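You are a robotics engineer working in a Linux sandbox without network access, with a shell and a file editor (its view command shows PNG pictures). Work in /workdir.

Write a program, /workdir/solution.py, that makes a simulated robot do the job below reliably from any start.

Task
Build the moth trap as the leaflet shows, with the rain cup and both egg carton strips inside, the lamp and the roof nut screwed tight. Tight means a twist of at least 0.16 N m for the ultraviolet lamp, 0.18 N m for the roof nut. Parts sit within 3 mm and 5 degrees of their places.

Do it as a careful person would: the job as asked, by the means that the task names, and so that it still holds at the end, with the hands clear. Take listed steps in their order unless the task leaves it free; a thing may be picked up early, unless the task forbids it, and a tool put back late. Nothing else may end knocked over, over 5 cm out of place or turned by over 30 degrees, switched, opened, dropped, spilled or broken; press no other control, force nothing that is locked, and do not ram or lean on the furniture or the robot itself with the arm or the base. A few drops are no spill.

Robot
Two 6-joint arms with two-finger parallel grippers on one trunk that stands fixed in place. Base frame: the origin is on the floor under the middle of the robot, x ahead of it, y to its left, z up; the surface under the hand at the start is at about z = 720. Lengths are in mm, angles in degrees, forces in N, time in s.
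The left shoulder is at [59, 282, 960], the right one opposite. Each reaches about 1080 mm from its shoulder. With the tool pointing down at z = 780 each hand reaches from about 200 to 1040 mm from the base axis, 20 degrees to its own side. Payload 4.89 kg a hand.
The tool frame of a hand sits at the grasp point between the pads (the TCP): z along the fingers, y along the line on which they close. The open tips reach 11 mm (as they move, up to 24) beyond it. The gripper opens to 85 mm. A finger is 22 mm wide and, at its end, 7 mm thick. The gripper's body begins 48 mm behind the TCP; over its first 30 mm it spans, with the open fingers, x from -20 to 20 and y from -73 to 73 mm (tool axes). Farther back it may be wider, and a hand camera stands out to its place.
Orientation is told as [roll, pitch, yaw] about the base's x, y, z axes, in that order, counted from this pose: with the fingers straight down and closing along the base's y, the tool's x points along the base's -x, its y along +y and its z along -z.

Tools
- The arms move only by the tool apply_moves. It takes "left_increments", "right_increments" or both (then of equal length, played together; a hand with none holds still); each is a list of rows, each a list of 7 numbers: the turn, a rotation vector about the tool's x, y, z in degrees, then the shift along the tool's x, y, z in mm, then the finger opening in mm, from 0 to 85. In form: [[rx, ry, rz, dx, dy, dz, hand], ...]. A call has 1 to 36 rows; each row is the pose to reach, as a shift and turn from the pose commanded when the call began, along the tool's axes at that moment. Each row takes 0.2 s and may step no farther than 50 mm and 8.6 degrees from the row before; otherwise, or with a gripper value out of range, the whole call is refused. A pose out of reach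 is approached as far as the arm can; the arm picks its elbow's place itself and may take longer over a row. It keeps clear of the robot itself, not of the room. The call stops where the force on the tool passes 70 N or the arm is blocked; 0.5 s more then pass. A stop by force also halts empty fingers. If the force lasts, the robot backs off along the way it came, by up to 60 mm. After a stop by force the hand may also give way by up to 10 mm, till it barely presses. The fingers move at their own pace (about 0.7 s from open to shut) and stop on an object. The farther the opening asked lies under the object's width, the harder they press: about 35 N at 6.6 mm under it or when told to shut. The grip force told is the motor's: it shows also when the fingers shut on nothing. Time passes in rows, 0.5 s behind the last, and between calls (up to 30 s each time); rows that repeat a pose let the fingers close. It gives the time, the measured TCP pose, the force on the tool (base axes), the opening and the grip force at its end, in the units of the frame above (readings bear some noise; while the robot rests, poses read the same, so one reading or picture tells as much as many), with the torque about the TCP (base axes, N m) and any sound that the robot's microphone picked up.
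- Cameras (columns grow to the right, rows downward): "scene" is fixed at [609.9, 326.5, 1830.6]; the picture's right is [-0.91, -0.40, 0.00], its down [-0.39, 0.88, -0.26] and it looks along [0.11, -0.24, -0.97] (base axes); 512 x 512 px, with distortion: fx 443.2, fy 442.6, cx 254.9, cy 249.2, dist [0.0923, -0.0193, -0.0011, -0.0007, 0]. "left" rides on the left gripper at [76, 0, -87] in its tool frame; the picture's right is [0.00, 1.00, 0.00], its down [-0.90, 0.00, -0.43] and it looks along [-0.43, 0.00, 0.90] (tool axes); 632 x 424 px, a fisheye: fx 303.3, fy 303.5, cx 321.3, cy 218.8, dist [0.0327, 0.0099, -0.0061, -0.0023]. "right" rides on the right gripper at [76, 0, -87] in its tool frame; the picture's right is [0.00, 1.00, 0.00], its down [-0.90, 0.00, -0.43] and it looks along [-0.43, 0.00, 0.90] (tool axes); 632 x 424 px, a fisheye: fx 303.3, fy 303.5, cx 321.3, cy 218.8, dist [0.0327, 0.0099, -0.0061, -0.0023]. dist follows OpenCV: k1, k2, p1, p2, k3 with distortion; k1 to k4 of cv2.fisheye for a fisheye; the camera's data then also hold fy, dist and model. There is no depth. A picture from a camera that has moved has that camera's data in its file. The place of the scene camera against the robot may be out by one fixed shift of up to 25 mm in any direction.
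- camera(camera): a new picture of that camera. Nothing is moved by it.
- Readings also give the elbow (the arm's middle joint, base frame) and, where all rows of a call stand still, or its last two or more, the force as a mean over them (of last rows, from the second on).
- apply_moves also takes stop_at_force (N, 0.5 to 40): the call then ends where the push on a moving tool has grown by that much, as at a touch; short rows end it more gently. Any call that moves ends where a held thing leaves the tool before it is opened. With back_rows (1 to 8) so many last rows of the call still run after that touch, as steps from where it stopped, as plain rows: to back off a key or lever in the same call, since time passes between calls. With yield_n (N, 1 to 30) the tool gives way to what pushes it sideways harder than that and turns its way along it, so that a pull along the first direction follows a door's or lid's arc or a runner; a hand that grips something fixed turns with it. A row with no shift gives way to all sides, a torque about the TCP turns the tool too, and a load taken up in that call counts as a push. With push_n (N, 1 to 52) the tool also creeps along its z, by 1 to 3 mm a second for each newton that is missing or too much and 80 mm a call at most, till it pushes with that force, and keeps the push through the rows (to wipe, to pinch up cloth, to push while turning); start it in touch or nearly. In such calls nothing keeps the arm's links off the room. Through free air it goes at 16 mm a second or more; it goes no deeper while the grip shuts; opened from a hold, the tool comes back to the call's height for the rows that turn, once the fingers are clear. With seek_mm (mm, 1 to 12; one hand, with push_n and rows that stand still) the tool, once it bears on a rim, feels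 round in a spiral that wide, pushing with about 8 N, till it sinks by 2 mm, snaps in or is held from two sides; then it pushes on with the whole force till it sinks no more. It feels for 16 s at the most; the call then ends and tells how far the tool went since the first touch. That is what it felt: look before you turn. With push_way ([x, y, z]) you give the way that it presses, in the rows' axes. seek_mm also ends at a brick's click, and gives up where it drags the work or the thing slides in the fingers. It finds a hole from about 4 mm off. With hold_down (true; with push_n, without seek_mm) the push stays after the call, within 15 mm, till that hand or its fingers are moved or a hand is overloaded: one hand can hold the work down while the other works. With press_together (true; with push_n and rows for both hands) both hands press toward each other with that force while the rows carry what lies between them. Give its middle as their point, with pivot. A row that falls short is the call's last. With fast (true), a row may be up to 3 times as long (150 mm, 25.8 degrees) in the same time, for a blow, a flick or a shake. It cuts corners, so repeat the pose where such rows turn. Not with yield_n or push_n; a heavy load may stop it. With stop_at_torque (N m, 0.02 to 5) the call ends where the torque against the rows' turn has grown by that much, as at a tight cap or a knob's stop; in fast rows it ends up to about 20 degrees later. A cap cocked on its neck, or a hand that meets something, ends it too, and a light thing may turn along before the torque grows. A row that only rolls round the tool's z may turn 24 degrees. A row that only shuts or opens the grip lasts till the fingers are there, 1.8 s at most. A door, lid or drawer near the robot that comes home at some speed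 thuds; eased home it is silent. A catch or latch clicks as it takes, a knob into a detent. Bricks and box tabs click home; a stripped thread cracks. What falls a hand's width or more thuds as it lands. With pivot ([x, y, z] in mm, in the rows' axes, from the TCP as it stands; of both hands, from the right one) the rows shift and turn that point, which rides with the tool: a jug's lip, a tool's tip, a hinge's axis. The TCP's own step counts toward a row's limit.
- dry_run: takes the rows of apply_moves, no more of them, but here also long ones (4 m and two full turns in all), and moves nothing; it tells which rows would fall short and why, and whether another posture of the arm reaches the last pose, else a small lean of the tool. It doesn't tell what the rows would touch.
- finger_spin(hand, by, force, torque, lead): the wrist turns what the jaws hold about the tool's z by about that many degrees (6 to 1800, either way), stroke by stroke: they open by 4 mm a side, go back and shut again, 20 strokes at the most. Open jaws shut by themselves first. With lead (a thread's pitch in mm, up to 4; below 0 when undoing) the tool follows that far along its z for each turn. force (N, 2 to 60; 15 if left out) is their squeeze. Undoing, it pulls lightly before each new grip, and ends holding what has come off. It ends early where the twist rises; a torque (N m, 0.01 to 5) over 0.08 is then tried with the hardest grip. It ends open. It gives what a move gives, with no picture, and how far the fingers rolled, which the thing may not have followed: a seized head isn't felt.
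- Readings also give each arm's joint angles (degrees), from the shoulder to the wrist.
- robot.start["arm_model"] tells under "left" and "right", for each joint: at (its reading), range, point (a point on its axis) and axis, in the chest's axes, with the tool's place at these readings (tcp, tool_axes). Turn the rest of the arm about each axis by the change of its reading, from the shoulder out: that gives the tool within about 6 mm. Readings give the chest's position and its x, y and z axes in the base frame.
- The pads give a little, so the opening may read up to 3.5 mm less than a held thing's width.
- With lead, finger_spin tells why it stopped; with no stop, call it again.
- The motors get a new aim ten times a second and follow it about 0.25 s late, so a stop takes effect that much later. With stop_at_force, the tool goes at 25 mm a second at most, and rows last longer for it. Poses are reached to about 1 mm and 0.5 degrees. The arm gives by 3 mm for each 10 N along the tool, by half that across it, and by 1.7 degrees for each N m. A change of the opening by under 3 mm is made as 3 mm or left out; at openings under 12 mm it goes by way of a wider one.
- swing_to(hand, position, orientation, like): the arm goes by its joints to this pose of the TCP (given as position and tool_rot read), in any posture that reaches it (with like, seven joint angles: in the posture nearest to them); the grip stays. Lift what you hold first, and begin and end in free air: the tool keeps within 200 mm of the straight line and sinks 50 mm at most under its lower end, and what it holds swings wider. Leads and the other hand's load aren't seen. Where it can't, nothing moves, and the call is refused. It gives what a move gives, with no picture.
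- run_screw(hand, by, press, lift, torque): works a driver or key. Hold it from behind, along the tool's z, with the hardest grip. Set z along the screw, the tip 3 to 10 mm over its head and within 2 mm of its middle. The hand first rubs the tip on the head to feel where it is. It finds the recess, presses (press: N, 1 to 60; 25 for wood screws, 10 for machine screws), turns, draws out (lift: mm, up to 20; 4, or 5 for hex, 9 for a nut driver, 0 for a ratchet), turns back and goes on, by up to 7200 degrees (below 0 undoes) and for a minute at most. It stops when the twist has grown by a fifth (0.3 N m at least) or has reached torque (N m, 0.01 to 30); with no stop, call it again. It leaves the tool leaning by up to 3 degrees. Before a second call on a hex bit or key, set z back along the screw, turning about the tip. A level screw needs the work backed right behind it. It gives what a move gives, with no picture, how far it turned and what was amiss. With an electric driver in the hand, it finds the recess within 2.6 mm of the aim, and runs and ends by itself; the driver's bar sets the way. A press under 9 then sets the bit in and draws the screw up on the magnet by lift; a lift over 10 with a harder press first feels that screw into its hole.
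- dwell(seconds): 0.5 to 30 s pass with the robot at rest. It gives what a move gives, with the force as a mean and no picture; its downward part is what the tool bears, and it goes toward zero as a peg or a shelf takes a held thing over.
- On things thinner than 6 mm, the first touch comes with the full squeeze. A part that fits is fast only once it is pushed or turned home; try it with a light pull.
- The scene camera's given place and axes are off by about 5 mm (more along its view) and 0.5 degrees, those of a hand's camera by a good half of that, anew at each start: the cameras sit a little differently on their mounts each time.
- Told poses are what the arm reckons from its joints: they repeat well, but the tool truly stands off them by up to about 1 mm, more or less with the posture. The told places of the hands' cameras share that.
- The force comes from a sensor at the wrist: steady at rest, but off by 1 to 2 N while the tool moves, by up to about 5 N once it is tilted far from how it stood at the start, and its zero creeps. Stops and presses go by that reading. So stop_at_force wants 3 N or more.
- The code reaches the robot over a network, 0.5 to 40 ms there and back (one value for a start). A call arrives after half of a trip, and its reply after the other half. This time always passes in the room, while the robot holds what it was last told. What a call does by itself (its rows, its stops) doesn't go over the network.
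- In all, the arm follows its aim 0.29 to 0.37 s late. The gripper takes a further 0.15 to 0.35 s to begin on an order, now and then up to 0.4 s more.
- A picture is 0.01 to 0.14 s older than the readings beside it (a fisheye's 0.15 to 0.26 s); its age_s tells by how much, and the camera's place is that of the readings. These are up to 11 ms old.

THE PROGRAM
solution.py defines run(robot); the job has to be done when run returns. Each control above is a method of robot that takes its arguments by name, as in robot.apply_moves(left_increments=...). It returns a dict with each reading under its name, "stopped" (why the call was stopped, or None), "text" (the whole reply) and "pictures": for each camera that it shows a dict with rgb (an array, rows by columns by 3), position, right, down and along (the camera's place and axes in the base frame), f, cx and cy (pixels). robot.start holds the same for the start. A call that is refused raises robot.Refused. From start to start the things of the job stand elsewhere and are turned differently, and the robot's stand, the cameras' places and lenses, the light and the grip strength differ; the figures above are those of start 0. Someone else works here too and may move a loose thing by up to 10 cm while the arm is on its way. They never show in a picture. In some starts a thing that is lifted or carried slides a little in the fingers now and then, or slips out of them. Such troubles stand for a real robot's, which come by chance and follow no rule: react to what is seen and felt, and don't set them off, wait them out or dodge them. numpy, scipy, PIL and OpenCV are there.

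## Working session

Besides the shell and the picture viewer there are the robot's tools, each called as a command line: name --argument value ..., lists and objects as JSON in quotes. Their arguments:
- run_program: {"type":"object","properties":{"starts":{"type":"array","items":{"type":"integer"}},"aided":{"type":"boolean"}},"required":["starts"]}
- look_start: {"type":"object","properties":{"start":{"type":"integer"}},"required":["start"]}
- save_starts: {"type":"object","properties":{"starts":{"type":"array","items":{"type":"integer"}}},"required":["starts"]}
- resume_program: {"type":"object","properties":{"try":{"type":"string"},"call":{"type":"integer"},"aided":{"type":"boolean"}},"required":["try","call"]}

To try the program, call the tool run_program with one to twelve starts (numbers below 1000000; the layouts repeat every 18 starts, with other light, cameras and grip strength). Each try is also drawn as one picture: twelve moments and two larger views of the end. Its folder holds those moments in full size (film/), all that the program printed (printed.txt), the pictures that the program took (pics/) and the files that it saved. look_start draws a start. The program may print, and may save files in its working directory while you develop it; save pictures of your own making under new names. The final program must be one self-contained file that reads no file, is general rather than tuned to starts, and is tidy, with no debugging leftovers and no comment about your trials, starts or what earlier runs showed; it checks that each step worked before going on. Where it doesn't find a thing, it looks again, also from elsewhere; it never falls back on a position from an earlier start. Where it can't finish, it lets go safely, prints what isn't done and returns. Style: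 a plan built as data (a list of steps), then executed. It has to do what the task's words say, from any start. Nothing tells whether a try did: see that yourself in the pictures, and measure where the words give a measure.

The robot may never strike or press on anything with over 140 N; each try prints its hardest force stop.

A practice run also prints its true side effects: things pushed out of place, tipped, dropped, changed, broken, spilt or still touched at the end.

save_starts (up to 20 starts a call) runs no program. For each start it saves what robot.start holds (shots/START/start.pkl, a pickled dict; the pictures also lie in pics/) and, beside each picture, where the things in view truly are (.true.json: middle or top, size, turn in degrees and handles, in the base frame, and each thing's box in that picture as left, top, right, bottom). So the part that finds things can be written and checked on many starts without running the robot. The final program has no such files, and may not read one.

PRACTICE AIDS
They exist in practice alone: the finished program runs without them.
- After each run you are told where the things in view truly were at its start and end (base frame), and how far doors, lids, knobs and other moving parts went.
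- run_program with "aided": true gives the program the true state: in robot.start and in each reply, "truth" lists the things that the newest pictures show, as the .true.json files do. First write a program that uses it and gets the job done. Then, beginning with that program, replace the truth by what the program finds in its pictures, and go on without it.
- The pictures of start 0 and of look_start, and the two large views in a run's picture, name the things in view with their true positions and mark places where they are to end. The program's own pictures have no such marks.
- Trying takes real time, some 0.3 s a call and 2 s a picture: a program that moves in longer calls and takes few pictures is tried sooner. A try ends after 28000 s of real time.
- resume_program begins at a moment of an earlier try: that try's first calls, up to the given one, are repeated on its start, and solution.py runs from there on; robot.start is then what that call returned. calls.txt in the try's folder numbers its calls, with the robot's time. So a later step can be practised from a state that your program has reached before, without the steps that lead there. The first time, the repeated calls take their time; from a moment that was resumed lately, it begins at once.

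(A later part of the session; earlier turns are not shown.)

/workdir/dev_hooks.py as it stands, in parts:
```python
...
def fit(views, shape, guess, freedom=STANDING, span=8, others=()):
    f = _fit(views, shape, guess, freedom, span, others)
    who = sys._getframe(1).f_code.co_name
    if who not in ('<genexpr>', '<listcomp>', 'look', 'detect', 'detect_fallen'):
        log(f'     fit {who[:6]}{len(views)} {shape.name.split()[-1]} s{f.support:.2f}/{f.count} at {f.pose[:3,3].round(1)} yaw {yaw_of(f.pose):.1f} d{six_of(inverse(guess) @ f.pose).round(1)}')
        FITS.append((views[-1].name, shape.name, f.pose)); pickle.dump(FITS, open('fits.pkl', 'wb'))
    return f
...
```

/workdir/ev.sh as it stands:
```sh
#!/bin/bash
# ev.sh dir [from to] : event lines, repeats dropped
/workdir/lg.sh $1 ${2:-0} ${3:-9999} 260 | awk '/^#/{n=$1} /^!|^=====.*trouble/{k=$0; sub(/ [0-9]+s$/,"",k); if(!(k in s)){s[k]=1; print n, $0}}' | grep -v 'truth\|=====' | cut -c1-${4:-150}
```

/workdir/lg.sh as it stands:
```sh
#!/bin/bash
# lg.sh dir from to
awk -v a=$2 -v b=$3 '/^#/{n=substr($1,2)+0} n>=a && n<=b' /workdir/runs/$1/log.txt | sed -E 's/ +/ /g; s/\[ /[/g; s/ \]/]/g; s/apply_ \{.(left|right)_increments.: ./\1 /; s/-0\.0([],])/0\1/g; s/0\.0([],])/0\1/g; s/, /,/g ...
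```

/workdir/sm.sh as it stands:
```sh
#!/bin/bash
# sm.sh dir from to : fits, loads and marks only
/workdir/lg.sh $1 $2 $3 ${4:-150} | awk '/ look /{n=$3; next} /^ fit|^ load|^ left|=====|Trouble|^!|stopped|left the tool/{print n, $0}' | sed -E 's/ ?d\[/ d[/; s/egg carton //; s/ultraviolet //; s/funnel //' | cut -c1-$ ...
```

```bash
cd /workdir && ./sm.sh 030_start45 452 665 170 | head -90; cat runs/030_start45/printed.txt | head -20
```

```text
452l ===== locate state 452
452l  fit find_s3 vane s0.24/6 at [674.2 467.4 727.] yaw 7.8 d[-0.1 -0. 0. 0. 0. -0.]
452l  fit detect3 vane s0.38/50 at [959.9 87.9 859.5] yaw 131.3 d[0.6 8.9 -10.2 -6.8 1.5 4.1]
452l  fit detect3 vane s0.39/68 at [1041.5 68.1 789.4] yaw -5.0 d[-6.9 -0. -14.7 -20.7 4.6 8.]
452l  fit detect3 vane s0.12/9 at [1078.1 237.9 792.2] yaw 8.0 d[1.3 14.2 -14.6 6.3 -8.7 -23.4]
452l  fit detect3 vane s0.58/65 at [984.5 201.9 850.4] yaw 170.6 d[-5.4 10.4 -0. 4.6 4.9 7.9]
452l  fit detect3 vane s0.37/42 at [842.6 84.6 787.8] yaw -175.8 d[-2.5 5.5 -8.4 -4.4 10.7 1.6]
452l  fit detect3 vane s0.14/11 at [730.6 -211.5 789.5] yaw 75.6 d[12. -4.5 -4.7 -14.2 -21.5 2.9]
452l  fit detect3 vane s1.00/1 at [710.4 2.2 757.2] yaw -148.7 d[-0.9 0.6 -0. -0.1 -0.1 -0.2]
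452l  fit detect3 vane s0.39/73 at [699.7 296.3 752.4] yaw 102.4 d[-4.2 7.4 26.8 1.3 5.8 3.4]
452l  fit detect3 vane s0.50/91 at [698. 275.4 831.2] yaw -86.4 d[4.2 5.5 -16.2 -1.4 -5.1 -5.5]
452l  fit detect3 vane s0.41/75 at [1013.9 86.7 810.6] yaw 122.3 d[-6.9 -49.7 46.8 -13.6 -3.6 -7.8]
452l  fit detect3 vane s0.45/79 at [1024. 80.9 801.9] yaw -2.7 d[-8.2 2.1 -15.2 -10.8 8.8 0.2]
452l  fit detect3 vane s0.68/108 at [1027.3 30.8 745.] yaw 81.7 d[-4.2 -3.7 -18.4 18.5 -1.1 14.5]
452l  fit detect3 vane s0.56/95 at [1015.2 34.1 755.9] yaw 81.4 d[-7.7 -65.7 56.6 -23.1 14.2 4.5]
452l  fit detect3 vane s0.50/60 at [977.7 184. 854.6] yaw 155.5 d[8. 12.9 -16.4 6.1 -11.2 -2.2]
452l  fit detect3 vane s0.55/74 at [1080.5 188.6 745.7] yaw 25.0 d[-15.8 -26.9 -52.4 6.3 3.1 -1.6]
452l  fit detect3 vane s0.55/75 at [966.5 203.6 864.2] yaw 5.3 d[3.7 -1.1 31.1 -4.6 -0.6 -2.7]
452l  fit detect3 vane s0.40/48 at [940.8 206.7 874.2] yaw 171.9 d[-3.7 -6.7 34.9 -0.7 -3.3 2.1]
452l  fit detect3 vane s0.27/42 at [993.7 253.1 759.6] yaw 8.8 d[-29. 2.3 8.9 -4.7 17.4 1.5]
452l  fit detect3 vane s0.20/19 at [950.3 237.6 865.6] yaw -165.2 d[19.9 -6.6 -4.7 -4.8 9.3 -30.1]
452l  fit detect3 vane s0.33/23 at [907. 64.5 730.5] yaw -5.7 d[-14.3 -21.5 -2.2 -15.6 16.2 -4.2]
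452l  fit detect3 vane s0.10/6 at [873.5 97.1 804.6] yaw 173.1 d[0.5 1.3 -1.9 4.2 -2.2 -22.4]
452l  fit detect3 vane s0.82/9 at [774.8 -29.1 715.4] yaw -63.0 d[8.3 3.8 3.5 -2.3 -6.5 -2.9]
452l  fit detect3 vane s0.38/88 at [680.3 207.6 836.6] yaw -113.4 d[9.5 3.3 -7.3 -4.8 -7.2 -7.5]
452l  fit detect3 vane s0.41/80 at [695.2 326.8 770.7] yaw 13.9 d[2.8 3.5 4.4 3.4 -1.2 2.9]
452l  fit detect3 vane s0.50/100 at [668.1 275.4 813.8] yaw -93.7 d[0.9 3. -3.8 -1. -2.6 -4.6]
452l  fit detect3 vane s0.43/80 at [663.8 293.6 744.9] yaw 113.0 d[-5.7 3.4 4.1 0.5 3.2 0.2]
452l  fit detect3 vane s0.70/71 at [690.1 363.1 773.2] yaw 10.2 d[3.1 4.7 14.4 1.2 -3.7 2.6]
452l  fit detect3 vane s0.66/63 at [680.3 447.1 763.6] yaw 10.2 d[0.8 8.2 29.4 1.9 -1.5 2.1]
452l  fit detect3 vane s0.61/63 at [684.3 397.4 777.7] yaw 9.3 d[2.7 5.5 17.1 1.4 -3.8 2.4]
452l  fit detect3 vane s0.75/77 at [688.5 353.1 837.] yaw -170.8 d[6. -1.3 -2.1 -2.3 -7.2 -4.4]
452l  fit detect3 vane s0.00/0 at [1166.9 -233.8 768.7] yaw 128.9 d[0. 0. 0. 0. 0. 0.]
452l  fit detect3 vane s0.00/0 at [1219.8 -280.3 735.2] yaw 3.1 d[0. 0. 0. 0. 0. 0.]
452l  fit detect3 vane s0.00/0 at [1087.4 -572.4 841.2] yaw -24.9 d[0. 0. 0. 0. 0. 0.]
452l  fit detect3 vane s0.00/0 at [1048.9 -401.7 724.3] yaw 67.5 d[0. 0. 0. 0. 0. 0.]
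452l  fit detect3 vane s0.00/0 at [995.9 -314.8 774.1] yaw -54.0 d[0. 0. 0. 0. 0. 0.]
452l  fit detect3 vane s0.42/76 at [1014.3 86.7 811.9] yaw 122.7 d[-1.8 -69. 73.3 -14.4 -7.4 -4.3]
452l  fit detect3 vane s0.32/49 at [1006.4 62.6 815.6] yaw 1.8 d[-4.4 -21.1 -15.1 -7.8 1.5 1.9]
452l  fit detect3 vane s0.58/88 at [977.7 39. 791.7] yaw 77.4 d[-13. -34.6 28. -11.2 10.1 4.3]
452l  fit detect3 vane s0.68/108 at [1026.6 31.1 745.7] yaw 82.0 d[3.7 -19.7 -34.6 16.4 -4.9 13.9]
452l  fit detect3 vane s0.37/42 at [999. 184.9 839.5] yaw 16.4 d[8.1 3.6 12.6 0.3 -0.6 0.7]
452l  fit detect3 vane s0.37/49 at [963.6 196.8 855.5] yaw 111.8 d[-0.5 -28.4 31.8 -20.7 6.1 46.5]
452l  fit detect3 vane s0.39/47 at [945.4 206.1 869.9] yaw 172.0 d[-6.9 -0.5 13.3 2.6 -5.8 2.6]
452l  fit detect3 vane s0.86/43 at [1007.8 250.7 837.6] yaw 14.3 d[3.9 34.7 -7.4 7.6 8.3 -7.9]
452l  fit detect3 vane s0.71/65 at [1037.1 286.8 758.9] yaw -98.8 d[-56.9 -12.9 4. 28.8 6. 6.3]
452l  fit detect3 vane s0.10/16 at [802.7 42.4 864.1] yaw -36.5 d[21.8 1.2 9.6 0.7 4.4 -4.5]
452l  fit detect3 vane s0.08/18 at [846.7 200.8 880.6] yaw 178.5 d[-18. 18.5 1.4 6.4 -3.5 10.5]
452l  fit detect3 vane s0.08/13 at [939.8 245.5 767.3] yaw 175.2 d[20.4 -11.9 -2.7 -16. 11.1 13.9]
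452l  fit detect3 vane s0.12/16 at [906. 222.3 824.] yaw 3.9 d[-1.6 2.9 0.2 6.4 -14.5 -8.]
452l  fit detect3 vane s0.34/26 at [880.6 81.3 771.6] yaw -7.7 d[1. -2.7 16.9 -14.1 9.2 -8.2]
452l  fit detect3 vane s0.32/17 at [855.8 104.1 814.6] yaw 124.1 d[-7.5 4. 0.6 -7.6 9.8 6.7]
452l  fit detect3 vane s0.80/16 at [695.4 11.8 817.1] yaw -64.9 d[2.6 4.5 -0.6 -8.2 -2.9 -2.3]
452l  fit detect3 vane s0.57/13 at [690.4 -19.7 763.2] yaw 66.2 d[2.8 3.9 -1.8 -12.4 4.7 -1.]
452l  fit detect3 vane s0.38/58 at [762.2 200.7 711.5] yaw 25.8 d[-27.8 27. 1. 19.4 18.2 -2.1]
452l  fit detect3 vane s0.90/61 at [773.2 187.1 798.1] yaw -153.9 d[0.3 -2.4 18.3 -1.6 -10.3 -4.6]
452l  fit detect3 vane s0.77/10 at [829.5 148.4 710.5] yaw -27.8 d[-4.4 -2.2 -7.7 -3.1 -9. -2.6]
452l  fit detect3 vane s0.28/37 at [790. 160.2 811.8] yaw 116.5 d[-5. 6.9 -13.9 -38.4 7. -4.9]
452l  fit detect3 vane s1.00/1 at [765.6 153. 763.] yaw -164.7 d[-0.5 0.3 -0. -0.4 -0.8 0.1]
452l  fit detect3 vane s0.53/54 at [780. 156.2 731.2] yaw 41.9 d[3.8 14.8 22.6 4.3 -3.6 6.]
452l  fit detect3 vane s1.00/222 at [714.1 255.4 722.6] yaw -70.5 d[3.2 11.9 2. -0.8 1.2 -15.9]
452l  fit detect3 vane s0.35/69 at [688.9 324.1 774.3] yaw 9.0 d[-3.4 0.4 0.4 2.9 3.7 0.2]
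452l  fit detect3 vane s0.50/100 at [668.1 275.4 813.9] yaw -93.7 d[1.2 0.2 0.2 -0.5 -2.5 -4.8]
452l  fit detect3 vane s0.53/103 at [664. 292.1 749.1] yaw 106.4 d[-5.4 1. 2.4 -1.7 6.1 -4.9]
452l  fit detect3 vane s0.57/72 at [691.3 371.4 760.5] yaw 10.7 d[6.3 3.6 13.7 -0.9 -6.3 2.8]
452l  fit detect3 vane s0.68/65 at [680.3 445.8 764.9] yaw 10.5 d[0.6 6.2 21.3 0.8 -1.3 1.5]
452l  fit detect3 vane s0.25/5 at [885.1 -85.4 829.6] yaw 100.7 d[-7.3 1.6 -0. -0. -0.1 -0.5]
452l  fit detect3 vane s0.00/0 at [888.7 -145.7 810.5] yaw 82.0 d[0. 0. 0. 0. 0. 0.]
452l  fit detect3 vane s0.53/21 at [785.3 -380.4 825.3] yaw 106.8 d[16.8 -9.8 -5.7 1.3 -10.9 45.3]
452l  fit detect3 vane s0.69/31 at [806.3 -470.7 786.6] yaw -0.6 d[22.4 6.9 -9.1 5.1 -5.3 -47.9]
452l  fit detect3 vane s0.77/10 at [1048.4 376.6 793.3] yaw 55.6 d[2.8 -1.4 -0.1 2.3 4.3 0.6]
452l  fit detect3 vane s0.50/5 at [1009.6 328. 792.9] yaw -167.5 d[-0.6 6. 6. -0.2 -2.7 2.7]
452l  fit detect3 vane s0.05/9 at [937. 231. 757.8] yaw 151.6 d[13.8 1.1 -13.1 -6.4 19.3 -7.1]
452l  fit detect3 vane s0.15/20 at [905.6 225.5 835.1] yaw -6.1 d[-10.2 11.6 3.9 16.8 2.5 -1.1]
452l  fit detect3 vane s0.36/21 at [847.7 107.2 827.5] yaw 131.9 d[-1. -2.4 6.9 0.1 9.6 4.8]
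452l  fit detect3 vane s0.38/31 at [879.8 85.1 778.1] yaw -6.5 d[-2.2 -10.5 3.2 -7.7 3.3 -7.7]
452l  fit detect3 vane s0.46/44 at [740.5 109.6 733.7] yaw 130.2 d[-9.3 13.9 -13.8 -3.7 10.4 11.3]
452l  fit detect3 vane s1.00/64 at [720.5 148.4 757.8] yaw 29.4 d[-2.4 2.6 -3. -0.3 -2.6 -1.7]
452l  fit detect3 vane s0.46/77 at [685.1 120.3 847.6] yaw 157.0 d[-2.3 -2.5 -0.3 -11.9 7.9 6.2]
452l  fit detect3 vane s1.00/223 at [714.1 255.4 722.7] yaw -91.6 d[0.3 0.6 -0.8 -7.4 1.4 -14.7]
452l  fit detect3 vane s1.00/223 at [714.1 255.4 722.7] yaw -94.4 d[-1.6 4.1 -0.1 -3.2 0.4 8.2]
452l  fit detect3 vane s0.36/71 at [688.8 324.3 773.9] yaw 8.8 d[-3.3 -2.6 -2.6 2.5 3.9 1.5]
452l  fit detect3 vane s0.50/101 at [668.1 275.3 814.1] yaw -93.6 d[0.4 -3.9 5.1 -1. -1.9 -4.8]
452l  fit detect3 vane s0.53/103 at [664. 292. 749.2] yaw 106.4 d[-6.9 -1.9 -0.9 -1.5 6.9 -5.]
452l  fit detect3 vane s0.71/92 at [689.8 321.8 839.2] yaw -171.8 d[2.8 -0.7 2.2 0.2 -6.7 -3.2]
452l  fit detect3 vane s0.65/62 at [680.2 445. 765.8] yaw 10.5 d[0.2 5.2 21.4 -0.1 -1.5 1.7]
452l  fit detect3 vane s0.66/69 at [685.6 407.6 764.3] yaw 10.7 d[6.1 2.7 13.1 -1.6 -6. 2.9]
452l  fit detect3 vane s0.52/59 at [962.2 67.9 856.9] yaw 138.4 d[-4.4 15.9 -25.3 -4.7 3.7 3.3]
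452l  fit detect3 vane s0.49/64 at [985.2 65.2 841.9] yaw 14.5 d[-1.7 40.4 74.6 -2.5 -3. 0.6]
452l  fit detect3 vane s0.00/0 at [808.9 669.9 718.5] yaw -93.4 d[0. 0. 0. 0. 0. 0.]
screw the lamp in tight: the ultraviolet lamp slipped out of the fingers
stand vane 1 in its slot: the vane slipped out of the fingers
stand vane 3 in its slot: the vane slipped out of the fingers
stand vane 3 in its slot: the vane slipped out of the fingers
stand vane 4 in its slot: the vane slipped out of the fingers
stand vane 4 in its slot: the vane does not go into its place
stand vane 4 in its slot: the vane does not go into its place
put the roof on: the rain roof slipped out of the fingers
screw the roof nut on tight: the roof nut slipped out of the fingers
```

```bash
cd /workdir && sed -i "s/'look', 'detect', 'detect_fallen')/'look', 'detect', 'detect_fallen', 'detect_vanes')/" dev_hooks.py && sed -i 's/^awk -v a=\$2 -v b=\$3 \(.*\) \/workdir\/runs\/\$1\/log.txt |/awk -v a=$2 -v b=$3 \1 \/workdir\/runs\/$1\/log.txt | grep -v "fit detect" |/' lg.sh && cat lg.sh | cut -c1-200 && ./sm.sh 030_start45 453 640 130 | awk 'NR<16 || /!|=====/ || NR%5==0' | head -50
```

```text
#!/bin/bash
# lg.sh dir from to
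awk -v a=$2 -v b=$3 '/^#/{n=substr($1,2)+0} n>=a && n<=b' /workdir/runs/$1/log.txt | grep -v "fit detect" | sed -E 's/ +/ /g; s/\[ /[/g; s/ \]/]/g; s/apply_ \{.(left|right)_increments.: ./\1 /; s/-0\.
456l  fit shut_o4 vane s1.00/281 at [714.2 255.5 722.9] yaw -117.9 d[0. 1.4 -0.1 0.4 -0. -1.7]
466l  left 6 [-0.1 0. 17.2 0. -0. 0.2] F [-1.1 0.1 0.2] T [0.01 -0.11 -0.13] True
466l  left 4 [0.4 0.2 17.6 0. -0. -0.3] F [-1.3 -0.2 0.6] T [0.03 -0.13 -0.13] True
466l ! slid -0.4
466l  left 6 [0.1 -0.5 17.9 0.3 -0. 0.3] F [-0.9 0.1 0.1] T [0.03 -0.08 -0.1] True
466l  left 6 [0. -0.1 17.8 0. -0. -0.2] F [-0.4 -0.1 0.3] T [0.02 -0.05 -0.06] True
466l  left 6 [-0.2 -0. 18.1 0.2 -0. -0.2] F [-0.4 0.5 -0.8] T [0.05 -0.02 -0.05] True
466l  left 6 [-0. 0.4 17.8 0.4 -0. 0.3] F [-0.7 0.3 -0.1] T [0.03 -0.05 -0.08] True
466l  left 6 [0.4 -0. 17.9 0.2 -0.1 0.4] F [-0.4 0.2 0.] T [0.02 -0.02 -0.05] True
466l  left 6 [-0.4 0.2 17.7 0.4 -0. -0.2] F [-1.3 0.1 -0.3] T [0.05 -0.11 -0.14] True
466l  left 6 [0.4 -0.5 17.7 0.2 -0. -0.1] F [-1. 0.4 -0.2] T [0.02 -0.08 -0.11] True
466l  left 6 [0. -0.2 17.9 -0.3 -0. -0.2] F [-1. -0.1 -0.1] T [0.08 -0.12 -0.12] True
466l  left 6 [0. 0.2 17.9 0.4 -0. 0.4] F [-0.7 0.1 -0.2] T [0.04 -0.07 -0.08] True
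466l  left 6 [0.2 -0.3 18. 0. -0. 0.] F [-0.8 0. -0.2] T [0.06 -0.1 -0.1] True
466l  left 6 [-0. -0.5 17.8 0. -0. 0.] F [-0.8 0.2 0.5] T [0.06 -0.07 -0.07] True
466l ! stand vane 4 in its slot: the vane does not go into its place
466l ===== trouble state 516
520l ! slid -0.2
520l  left 6 [-0.2 -0.6 17.9 0.2 -0. 0.1] F [-0.7 -0.3 0.3] T [0.03 -0.06 -0.1] True
520l  left 6 [0.1 -0.2 18.1 0.2 -0. 0.2] F [-1. 0. 0.2] T [0.03 -0.08 -0.11] True
520l  left 6 [-0.3 -0.4 18. -0.2 -0. -0.3] F [-1. 0.3 0.2] T [0.02 -0.12 -0.13] True
520l ! stand vane 4 in its slot: the vane does not go into its place
520l ===== trouble state 570
574l ! slid -0.1
574l  left 6 [-0.1 -0.2 18.2 0. -0.1 0.4] F [-0.7 -0.2 0.1] T [0.07 -0.07 -0.1] True
574l  left 6 [-0.5 0.4 18. 0.2 -0. 0.] F [-1.3 0.2 0.1] T [0.03 -0.12 -0.16] True
574l  left 6 [0.5 0.2 18.1 0.3 -0. 0.1] F [-1.4 0.1 -0.3] T [0.08 -0.13 -0.16] True
633l ===== locate state 633
633l ! locate vane True [675.1 467.4 775.] tilt 0 0s
633l ! truth [('vane',[676.0,468.0,774.0],98.0,180),('vane',[715.0,54.0,846.0],118.0,0),('vane',[736.0,124.0,846.0],-152.0,0),('va
639l  fit refine1 vane s0.93/67 at [677. 467.9 727.] yaw 7.8 d[1.9 -0.1 -0. -0. -0. -0.1]
```

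```bash
cd /workdir && ./sm.sh 030_start49 406 500 170 | head -40; ./lg.sh 030_start49 496 516 200; ./lg.sh 030_start49 715 737 200
```

```text
406l ===== locate state 406
406l  fit find_s3 vane s0.85/148 at [606.9 263.6 727.5] yaw 20.2 d[-2.6 0.3 -0.1 -0. -0. -0.4]
406l ! locate vane True [606.9 263.6 775.5] tilt 0 0s
406l ! truth [('vane',[578.0,343.0,774.0],-70,0),('vane',[592.0,305.0,774.0],-70,2),('vane',[607.0,264.0,774.0],110,180),('vane',[720,70,846.0],-169.0,0)]
411r  fit follow1 vane s1.00/58 at [607.4 263.9 727.6] yaw 20.3 d[0.6 0.1 0.1 0. -0. 0.1]
414r  fit refine1 vane s0.72/56 at [605.3 263. 727.4] yaw 19.8 d[-2.3 -0.1 -0.1 0. -0. -0.5]
414r  fit refine2 vane s0.95/123 at [607.4 264. 727.5] yaw 20.0 d[-0. 0. 0.1 0. -0. -0.2]
418r  fit shut_o1 vane s0.96/22 at [607.5 263.8 724.] yaw 20.2 d[-0. -0. -3.5 0. -0. -0.]
422r  fit follow1 lid s0.94/275 at [730.9 18.8 768.9] yaw 101.5 d[-0. -1. 0.1 0. -0. -0.]
425r  fit refine1 lid s0.94/133 at [730.3 18.7 768.9] yaw 101.4 d[0. 0.6 0.1 -0. 0. -0.1]
425r  fit refine2 lid s0.91/395 at [730.6 18.8 768.9] yaw 101.4 d[0. 0.2 0. -0. 0. -0.]
425r #428 t920 right 16r [0.2,-0.1,-0.1,-0.5,0.1,14.2,0]','stop_at_force': 13} -> p[680.2 8.5 881.9] rot[0.1 0.1 11.3] F[1.1 0.3 1.4] T[-0.05 0.1 0.01] gap2.9 gf22.9 stop
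425r  left 13 [-0.4 0. 0.7 0.1 0. -0.1] F [1.1 0.3 1.4] T [-0.05 0.1 0.01] True
435r  fit confir2 vane s0.94/100 at [680.2 8.5 798.6] yaw 11.0 d[0. -0.1 -0.3 -0. -0. -0.4]
435r ===== vane state 435
440l  fit follow1 vane s0.75/42 at [592.1 305.3 726.] yaw 20.4 d[-4. 5. -0.3 -0. -0. 2.4]
443l  fit refine1 vane s0.70/42 at [586.5 303.3 726.4] yaw 22.6 d[-5.9 0. 0. 0. 0. 2.2]
443l  fit refine2 vane s0.72/81 at [591.7 305.1 726.2] yaw 22.6 d[-0.4 -0.1 -0.1 -0. -0. 2.2]
447l  fit shut_o1 vane s1.00/44 at [591.7 305.1 725.4] yaw 22.8 d[0. 0. -0.8 -0. 0. -0.]
451l  fit follow1 lid s1.00/285 at [729.8 18.4 769.3] yaw 101.5 d[-0.2 0.9 0.4 -0. 0. 0.1]
454l  fit refine1 lid s0.95/251 at [729.9 18.2 769.2] yaw 101.5 d[-0.2 -0. 0.3 -0. 0. 0.]
454l  fit refine2 lid s0.97/531 at [729.9 18.3 769.2] yaw 101.5 d[-0.1 -0. 0.3 -0. 0. 0.]
454l #457 t971 left 17r [-0.1,0.2,0.1,0.2,0.4,15.1,0]','stop_at_force': 13} -> p[740.5 -32.4 880.4] rot[-0.1 0. -78.3] F[0.6 -0.4 0.] T[0.02 0.04 -0.01] gap2.9 gf22.2 sto
454l  left 13 [0.5 0.2 -0.7 -0. 0. 0.2] F [0.6 -0.4 0.] T [0.02 0.04 -0.01] True
464l  fit confir2 vane s0.66/53 at [740.3 -32.1 793.4] yaw -78.6 d[-0.1 0.2 -5.8 -0. -0.1 -0.1]
466l  fit confir3 vane s0.70/92 at [740.3 -32. 793.] yaw -78.5 d[-0.2 0.2 -6.2 -0.1 -0.1 -0.]
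466l ! stand vane 3 in its slot: the vane does not sit in its place
466l ===== trouble state 466
475r ===== locate state 475
475r  fit find_s3 vane s0.12/5 at [591.8 305. 726.2] yaw 22.8 d[0.1 -0.1 0. -0. -0. -0.1]
475r ! locate vane True fallen [742.5 -31.9 847.6] tilt 2 27s
475r ! truth [('vane',[575.0,346.0,774.0],-67.0,2),('vane',[742.0,-32.0,846.0],-169.0,2),('vane',[680,9.0,846.0],101.0,180),('vane',[720,70,846.0],-169.0,0)]
475r ! choose 196 12 0s None
475r ! choose 196 80 0s None
475r ! choose 196 72 0s None
475r ! choose 0 72 0s None
475r ! drag vane
475r #478 t1038 right 36r [0.1,0,0,13.9,0.1,52.0,0]','stop_at_force': 4} -> p[739.7 -37.6 918.5] rot[0. -15. 60.] F[1.8 0.2 1.9] T[-0.05 0.22 0.06] gap0.0 gf22.2 stopped 
475r #481 t1043 right 36r [0.1,0.2,0,13.9,0.9,51.6,0]','stop_at_force': 4} -> p[740.4 -68. 921.3] rot[0. -15.4 60.] F[1.3 0.4 1.7] T[-0.02 0.16 0.02] gap0.0 gf22.6 stoppe
495r ===== locate state 495
#496 t1091 right 2r [0,0,0,-0.1,-0.1,-30,85.0]'} -> p[742.5 -121.7 963.4] rot[-0.1 -0.1 -48.] F[1.3 -0.2 0.] T[0. 0.16 -0.02] gap85.1 gf0.0 
#497 t1094 right 11r [-11.4,9.4,-59.4,40.9,47.0,1.4,85.0]'} -> p[750.4 -59.6 962.7] rot[14.1 2.3 11.7] F[0.2 0.1 0.3] T[-0.06 -0.02 0.] gap85.1 gf0.1 
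#498 look 498r
 fit shut_o4 vane s0.97/207 at [748.6 -48.2 899.2] yaw 102.0 d[-0. 0. -0.1 -0.1 0. 0.1]
#499 t1095 right 3r [0.3,0.3,-0.2,-1.2,-0.5,39.5,66.0]'} -> p[748. -51.4 923.8] rot[13.7 2.6 12.1] F[0.3 0. 0.8] T[-0.06 0.02 -0.01] gap66.4 gf0.0 
#500 t1098 right 8r [-0.1,-0.1,0.1,-1.3,0.7,19.1,66.0]','stop_at_force': 5} -> p[747.7 -46.1 905.3] rot[13.7 2.6 12.1] F[0.5 -0.1 1.] T[-0.07 0.02 -0.01] gap66.4 gf0.1 
#501 t1102 right 19r [-0.1,-0.1,0.1,-0.2,0,12.5,66.0]','stop_at_force': 4} -> p[746.6 -43.2 893.4] rot[14. 2.3 11.8] F[0.2 0. 0.] T[-0.04 0.01 -0.02] gap66.4 gf0.1 
#502 t1104 right 2r [0,0,0,0,0,0,49.0]'} -> p[746.6 -43.3 893.6] rot[14. 2.3 11.8] F[0.5 -0.1 0.1] T[-0.04 0.05 0.] gap57.2 gf26.9 
#503 t1106 right 7r [0,0,0,1.2,7.3,-29.1,49.0]','stop_at_force': 40} -> p[746.5 -43.2 922.9] rot[13.9 2.3 11.8] F[0.7 -0.4 0.2] T[0.02 0.06 -0.02] gap57.2 gf27.3 
#504 t1108 right 7r [0,0,0,5.0,30,-121.3,49.0]'} -> p[746.3 -43.5 1048.2] rot[13.9 2.3 11.8] F[0.7 0.7 0.] T[-0.14 0.06 0.] gap57.2 gf27.3 
#505 t1112 right 16r [11.8,10.6,-100.6,119.0,328.2,86.4,49.0]'} -> p[560.9 264.4 1048.9] rot[0. -0.6 112.6] F[0.6 -0.7 0.4] T[0.07 0.05 -0.01] gap57.2 gf27.8 
#506 t1115 right 9r [-0.2,0.4,-0.1,-23.0,-40.4,188.7,49.0]'} -> p[588.3 302. 860.2] rot[0. -0.2 112.6] F[0.9 -0.1 0.] T[-0.01 0.11 0.] gap57.2 gf27.8 
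#507 look 507r
#508 t1116 right 2r [-0.2,0,-0.1,-0.8,-0.7,2.7,49.0]'} -> p[588.7 303. 857.2] rot[0.4 0.1 112.6] F[1. -0.4 0.8] T[0.03 0.12 0.] gap57.2 gf27.1 
#509 t1122 right 36r [0.2,-0.2,-0.1,-0.1,-0.2,35.7,49.0]','stop_at_force': 6} -> p[588.9 303.4 835.3] rot[0.4 0.1 113.1] F[0.9 0.1 1.2] T[0. 0.12 0.01] gap57.2 gf27.5 stopped in row 28 (right hand): t
 left 6 [0. -0.3 19.8 -0.3 0.2 0.4] F [0.9 0.1 1.2] T [0. 0.12 0.01] True
#510 t1124 right 8r [0,0,0,0,0.1,-21.0,49.0]'} -> p[588.5 303.4 855.7] rot[0.4 0.1 113.1] F[0.5 -0.1 0.2] T[0. 0.04 -0.02] gap57.2 gf27.4 
#511 t1125 right 2r [0.2,-0.3,0.4,-4.6,0,0,49.0]'} -> p[587.3 307.3 855.8] rot[0. -0.2 112.6] F[0.5 0.6 -0.3] T[-0.1 0.05 -0.01] gap57.2 gf26.9 
#512 t1131 right 36r [-0.1,0,-0.1,-0.3,0.3,35.7,49.0]','stop_at_force': 4} -> p[586.8 307.9 835.2] rot[0.4 -0.6 112.6] F[0.9 -0.1 1.4] T[-0.03 0.13 0.01] gap57.2 gf27.0 stopped in row 25 (right hand):
 left 4 [-0.1 0.8 19.7 0.4 0.2 -0.1] F [0.9 -0.1 1.4] T [-0.03 0.13 0.01] True
! slid 1.7
#513 t1132 right 3r [0,0,0,0,0,-3.0,49.0]'} -> p[586.7 307.8 838.1] rot[0.4 -0.6 112.6] F[1.1 -0.1 0.2] T[-0.01 0.15 -0.01] gap57.2 gf27.2 
#514 t1133 right 2r [0.2,0.4,-0.1,5.1,0.1,-0.1,49.0]'} -> p[588.8 303.4 837.9] rot[0. -0.2 112.6] F[0.6 0. 0.2] T[-0.03 0.07 -0.01] gap57.2 gf26.9 
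#515 t1135 right 31r [-0.2,0,-0.1,0.4,0.3,29.5,49.0]','stop_at_force': 6} -> p[588.6 303. 835.4] rot[0.1 -0.2 112.6] F[1.4 0.1 1.] T[-0.03 0.18 0.] gap57.2 gf27.3 stopped in row 8 (right hand): the fo
 left 6 [0.1 -0.1 18.2 -0. -0.1 -0.1] F [1.4 0.1 1.] T [-0.03 0.18 0.] True
#516 t1137 right 3r [0,0,0,0,0,-3.0,49.0]'} -> p[588.4 303.2 838.2] rot[0. -0.2 112.6] F[0.5 -0.3 -0.4] T[0.02 0.06 0.] gap57.2 gf27.5 
#715 t1467 right 32r [-0.3,0.3,0.1,-0.4,-0.5,30.4,49.0]','stop_at_force': 6} -> p[587.7 300. 834.6] rot[0. -0.5 112.8] F[0.8 0.4 0.4] T[-0.09 0.1 0.] gap56.9 gf26.7 stopped in row 9 (right hand): the 
 left 6 [-0.1 -0.3 18. 0.3 -0.2 0.1] F [0.8 0.4 0.4] T [-0.09 0.1 0.] True
#716 t1468 right 3r [0,0,0,0,0,-3.0,49.0]'} -> p[587.6 300.2 837.1] rot[-0.1 -0.5 112.8] F[1.1 -0.3 -0.7] T[0.02 0.15 0.] gap56.9 gf26.7 
#717 t1469 right 2r [-0.3,0.3,0.1,0.2,-2.0,-0.5,49.0]'} -> p[589. 300.4 838.] rot[0.3 -0.2 112.8] F[0.6 -0.5 -0.2] T[0.04 0.07 0.] gap56.9 gf27.0 
#718 t1471 right 32r [0.1,0,0.1,-0.1,-0.8,30.2,49.0]','stop_at_force': 6} -> p[589.2 301.5 834.5] rot[0.3 -0.2 112.8] F[1.4 -0.1 0.6] T[-0.01 0.14 0.] gap56.9 gf27.1 stopped in row 9 (right hand): the
 left 6 [-0.3 0.7 17.9 -0. 0.1 0.1] F [1.4 -0.1 0.6] T [-0.01 0.14 0.] True
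#719 t1473 right 3r [0,0,0,0,0,-3.1,49.0]'} -> p[589.2 301.4 837.2] rot[0.3 -0.2 112.8] F[0.9 0.7 -0.1] T[-0.13 0.11 0.] gap56.9 gf26.6 
#720 t1474 right 2r [0.1,0,0.1,0,-1.8,-0.4,49.0]'} -> p[590.6 301.8 838.1] rot[0.3 -0.2 112.3] F[0.5 0.3 -0.5] T[-0.08 0.07 -0.01] gap56.9 gf27.0 
#721 t1476 right 32r [0.1,0,-0.4,-0.1,-0.5,30.3,49.0]','stop_at_force': 6} -> p[591.3 301.7 834.4] rot[0.3 -0.2 112.3] F[1.6 0.6 0.9] T[-0.09 0.19 0.01] gap56.9 gf26.7 stopped in row 9 (right hand): t
 left 6 [0.1 -0.6 17.8 -0. 0.1 -0.4] F [1.6 0.6 0.9] T [-0.09 0.19 0.01] True
! clear: the vane does not go into its place
===== trouble state 721
#722 t1477 right 6r [0,0,0,0.1,-0.1,23.2,49.0]','stop_at_force': 4} -> p[591.2 301.7 834.4] rot[0.3 -0.2 112.3] F[1.1 0.4 0.7] T[-0.09 0.08 0.] gap56.9 gf26.5 stopped in row 2 (right hand): the force 
#723 t1478 right 2r [0,0,0,0,0,0,66.0]'} -> p[591.2 301.7 834.4] rot[0.3 -0.2 112.3] F[1.3 0.3 0.1] T[-0.07 0.17 0.01] gap66.1 gf0.1 
#724 t1481 right 7r [0,0,0,-0.1,0.2,-42.0,66.0]'} -> p[591.2 301.9 876.7] rot[0.3 -0.2 112.3] F[0.9 -0.2 -0.6] T[0.01 0.12 0.] gap66.1 gf0.0 
#725 t1482 left 2r [-0.1,-0.2,0,-0.1,0.4,0.1,85.0]'} -> p[479.9 499.6 1050.1] rot[-0.1 0.2 0.] F[0.4 -0.2 -0.6] T[0.06 0.02 0.] gap85.1 gf0.0 
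#726 t1484 right 6r [0,0,0,26.5,45.3,-173.2,85.0]'} -> p[560.9 258.9 1049.1] rot[0.3 -0.2 112.8] F[1.3 0. 0.] T[-0.02 0.19 0.] gap84.8 gf0.1 
#727 t1488 right 18r [0.4,-0.2,112.8,668.2,368.7,-1.3,85.0]'} -> p[476.1 -499.3 1049.6] rot[0.4 0.1 -0.1] F[1.2 0.2 0.6] T[-0.05 0.17 0.] gap84.8 gf0.0 
#728 t1490 left 5r [-0.1,-0.2,-18.0,-155.4,-66.7,-0.4,85.0]'} -> p[635.4 432.9 1050.1] rot[0.1 -0.1 17.9] F[-0.5 0.5 -0.2] T[-0.04 -0.11 0.] gap85.1 gf0.0 
#729 t1491 left 4r [0.1,0.1,-0.1,0.4,-0.2,131.7,85.0]'} -> p[635.2 433.7 918.9] rot[0. -0.1 17.9] F[-0.3 -0.4 0.2] T[0.08 -0.09 0.] gap85.1 gf0.0 
#730 look 730l
 fit follow1 vane s0.41/23 at [583.6 336.9 726.4] yaw 23.1 d[-2.3 -4.3 0. 0. -0. 5.1]
#731 t1494 left 10r [-0.1,0.1,-70.2,145.2,147.2,0.3,85.0]'} -> p[451.6 527.5 918.] rot[-0.2 0.2 88.3] F[1. -0.1 -0.6] T[0.06 0.09 0.01] gap85.1 gf0.2 
#732 look 732l
 fit follow1 vane s0.19/15 at [521. 453.8 726.4] yaw 90.1 d[3.6 -0.8 0. -0. 0. 2.]
#733 t1496 left 3r [-0.2,-0.2,-1.8,-39.3,34.0,-0.6,85.0]'} -> p[418.7 567.4 918.9] rot[0.3 -0.1 89.9] F[0.5 -0.9 -0.3] T[0.16 0.04 0.] gap85.1 gf0.2 
#734 look 734l
 fit follow1 vane s0.24/19 at [488.6 493.4 726.4] yaw 75.2 d[2.1 1.2 0. -0. -0. -14.9]
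#735 t1498 left 3r [0.3,0.1,1.3,-65.7,10,0.7,85.0]'} -> p[408.2 633.7 918.1] rot[-0.2 -0.1 89.] F[0. -0.4 -0.6] T[0.08 -0.05 0.02] gap85.1 gf0.0 
#736 look 736l
 fit follow1 vane s0.59/46 at [472.1 560.6 726.9] yaw 90.3 d[5.5 5.9 0.5 0. -0. 1.7]
! stand vane 4 in its slot: the vane is not where it was
===== trouble state 736
#737 t1500 left 2r [0,0,0,0,-0.1,-15.8,85.0]'} -> p[408.4 633.7 933.7] rot[-0.2 -0.2 89.] F[0.1 0.4 -0.6] T[-0.02 -0.02 0.] gap85.1 gf0.0 
```

```bash
cd /workdir && ls runs/030_start49 | head -20; ls runs/030_start49/film; cat sx.py
```

```text
003l.pkl
006l.pkl
008l.pkl
012l.pkl
016r.pkl
019r.pkl
021r.pkl
023r.pkl
026r.pkl
029r.pkl
033r.pkl
041l.pkl
043l.pkl
048r.pkl
051r.pkl
055r.pkl
059r.pkl
062r.pkl
067r.pkl
070r.pkl
00_0s.png
01_83s.png
02_141s.png
03_201s.png
04_316s.png
05_566s.png
06_873s.png
07_1149s.png
08_1418s.png
09_1659s.png
10_2055s.png
11_2413s.png
# sx.py scale cols dir:num ...
from vis import *
from dev import tile
import sys
fs=[glob.glob(f'runs/{a.split(":")[0]}/{int(a.split(":")[1]):03d}[lr].pkl')[0] for a in sys.argv[3:]]
tile([overlay(load(f),[],scale=float(sys.argv[1])) for f in fs],int(sys.argv[2]),'v/m.png')
```

```bash
cd /workdir && ./lg.sh 030_start49 755 775 190 | cut -c1-190; ./ev.sh 030_start49 1020 | head -20; python sx.py 0.7 3 030_start49:507 030_start49:730 030_start49:750 030_start49:753 030_start49:755 030_start49:758 2>&1 | tail -1; ls runs/030_start49/7[3-9]*.pkl
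```

```text
#755 look 755l
===== locate state 755
 fit find_s3 vane s0.51/40 at [479.2 554.7 726.3] yaw 89.6 d[-0.1 -1.4 -0. 0. 0. 1.]
! locate vane True fallen [582.5 324.5 786.] tilt 153 18s
! truth [('vane',[574.0,346.0,774.0],-67.0,2),('vane',[583.0,326.0,784.0],-67.0,28),('vane',[680,9.0,846.0],101.0,180),('vane',[720,70,846.0],-169.0,0)]
! choose 212 12 2s ('left','lean',11,16,'to',array([478.,555.,822.]),0)
#756 t1566 left 5r [-2.2,-10.7,-20.3,126.6,-109.7,0.2,85.0]'} -> p[586.1 316. 933.7] rot[0.6 -11. -67.9] F[0.3 -1.4 0.1] T[0.24 0.01 0.01] gap85.1 gf0.1 
#757 t1567 left 3r [0.2,0.2,-0.3,15.9,-1.2,81.0,85.0]'} -> p[585.7 316.3 850.8] rot[0.4 -10.6 -67.4] F[-0.1 -1.1 0.7] T[0.19 -0.03 0.03] gap85.1 gf0.0 
#758 look 758l
 fit shut_o4 vane s0.79/179 at [573.8 345. 828.1] yaw -156.6 d[0.1 -0.8 0.3 -0.2 -0.1 -1.]
#759 t1568 left 4r [0.4,-0.4,-0.7,7.5,0.1,39.6,66.0]'} -> p[585.8 316.4 810.2] rot[-0.5 -11.2 -66.7] F[0.6 0.2 0.7] T[0. 0.06 -0.02] gap66.4 gf0.1 
#760 t1571 left 8r [-0.3,0.2,0,3.9,0.4,19.3,66.0]','stop_at_force': 5} -> p[586.5 315.9 790.6] rot[-0.2 -10.9 -66.8] F[0.5 -0.4 0.8] T[0.12 0.05 -0.01] gap66.4 gf0.0 
#761 t1576 left 20r [0,-0.1,-0.1,3.3,-0.3,12.7,66.0]','stop_at_force': 4} -> p[585.7 317. 777.9] rot[-0.2 -10.9 -66.3] F[0.1 -0.4 0.2] T[0.09 -0.03 0.02] gap66.4 gf0.0 
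#762 t1577 left 2r [0,0,0,0,0,0,49.0]'} -> p[585.8 317. 778.1] rot[-0.2 -10.9 -66.3] F[0.1 0.2 0.5] T[0.01 -0.02 0.] gap56.9 gf25.2 
#763 t1579 left 7r [0,0,0,-5.7,-0.1,-29.5,49.0]','stop_at_force': 40} -> p[585.8 316.8 807.6] rot[-0.2 -10.9 -66.3] F[0.3 -0.2 -0.5] T[0.05 0. -0.01] gap56.9 gf25.0 
#764 t1580 left 2r [0,0,0,-3.7,-0.1,-19.0,49.0]'} -> p[585.5 316.9 826.9] rot[-0.2 -10.9 -66.3] F[0.1 -0.5 -0.5] T[0.1 -0.02 0.] gap56.9 gf24.7 
#765 t1583 left 13r [2.7,24.0,-65.8,254.7,0.9,-49.1,49.0]'} -> p[482.8 555. 826.2] rot[0.2 16.3 -1.2] F[0.7 -0.5 -0.8] T[0.11 0.07 -0.01] gap56.9 gf24.3 heard: thud,thud
#766 t1584 left 2r [0.1,-0.2,-0.2,-4.3,-0.2,16.7,49.0]'} -> p[482.2 555.2 809.5] rot[-0.1 15.8 -1.2] F[0.9 -0.2 -1.] T[0.08 0.12 0.01] gap56.9 gf24.3 heard: thud
#767 look 767l
#768 t1586 left 2r [-0.2,0.3,-0.2,-1.0,-0.3,3.4,49.0]'} -> p[482.1 555.2 805.5] rot[-0.1 15.9 -1.2] F[0.9 0.4 -0.4] T[0.01 0.1 0.03] gap56.9 gf24.7 
#769 t1594 left 36r [-0.1,0.1,-0.1,-9.8,-0.2,34.2,49.0]','stop_at_force': 6} -> p[482.3 554.8 770.1] rot[0.4 16. -0.7] F[0.6 0.2 0.] T[0.03 0.06 0.03] gap56.9 gf24.4 
#770 t1597 left 16r [0.2,0.1,0.3,-4.1,-0.1,14.4,49.0]','stop_at_force': 6} -> p[482.4 554.9 755.3] rot[0.4 16. -1.2] F[1. -0.3 0.] T[0.08 0.1 0.] gap56.9 gf24.3 
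 left 6 [0.2 -0.2 -8.6 -0.1 -0.2 -0.2] F [1. -0.3 0.] T [0.08 0.1 0.] False
#771 t1599 left 2r [0,0,0,0,0,0,66.0]'} -> p[482.4 554.9 755.3] rot[0.4 16. -1.2] F[1. -0.4 0.1] T[0.09 0.1 0.01] gap66.1 gf0.1 heard: thud,thud
#772 t1601 left 7r [0,0,0,11.6,0.3,-40.4,66.0]'} -> p[482.7 554.9 797.3] rot[0.4 16. -1.2] F[0.4 -0.3 -1.] T[0.09 0.06 -0.01] gap66.1 gf0.1 
#773 t1602 left 5r [0,0,0,37.6,0.9,-131.3,85.0]'} -> p[482.8 555.2 933.6] rot[0.4 16. -1.2] F[0.6 0.1 -0.7] T[0.05 0.09 -0.01] gap84.8 gf0.1 
#774 t1604 left 6r [2.8,-15.8,-16.9,4.8,-0.4,1.1,85.0]'} -> p[478.6 555. 933.9] rot[-0.1 0.4 15.7] F[-0.2 0.4 0.3] T[-0.01 -0.06 0.01] gap84.8 gf0.0 
#775 look 775l
#1020 ! locate roof nut True fallen [850.3 -425.4 728.3] tilt 175 5s
#1020 ! choose 342 120 1s None
#1020 ! choose 342 40 1s ('right','lean',27,58,'to',array([734.,-507.,734.]),90)
#1029 ! screw the roof nut on tight: the right arm was stopped: stopped in row 16 (right hand): the force on the tool passed its limit at 88 N (the re
#1045 ! screw the roof nut on tight: the right arm fell short of its aim
#1061 ! FAILED screw the roof nut on tight
#1078 ! clear: the right arm fell short of its aim
IndexError: list index out of range
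runs/030_start49/730l.pkl
runs/030_start49/732l.pkl
runs/030_start49/734l.pkl
runs/030_start49/736l.pkl
runs/030_start49/739l.pkl
runs/030_start49/741l.pkl
runs/030_start49/743l.pkl
runs/030_start49/745l.pkl
runs/030_start49/747l.pkl
runs/030_start49/749l.pkl
runs/030_start49/751l.pkl
runs/030_start49/753l.pkl
runs/030_start49/755l.pkl
runs/030_start49/758l.pkl
runs/030_start49/767l.pkl
runs/030_start49/775l.pkl
runs/030_start49/777l.pkl
runs/030_start49/779l.pkl
runs/030_start49/781l.pkl
runs/030_start49/783l.pkl
runs/030_start49/785l.pkl
runs/030_start49/787l.pkl
runs/030_start49/789l.pkl
runs/030_start49/791l.pkl
runs/030_start49/793l.pkl
runs/030_start49/795l.pkl
runs/030_start49/797l.pkl
runs/030_start49/799l.pkl
```

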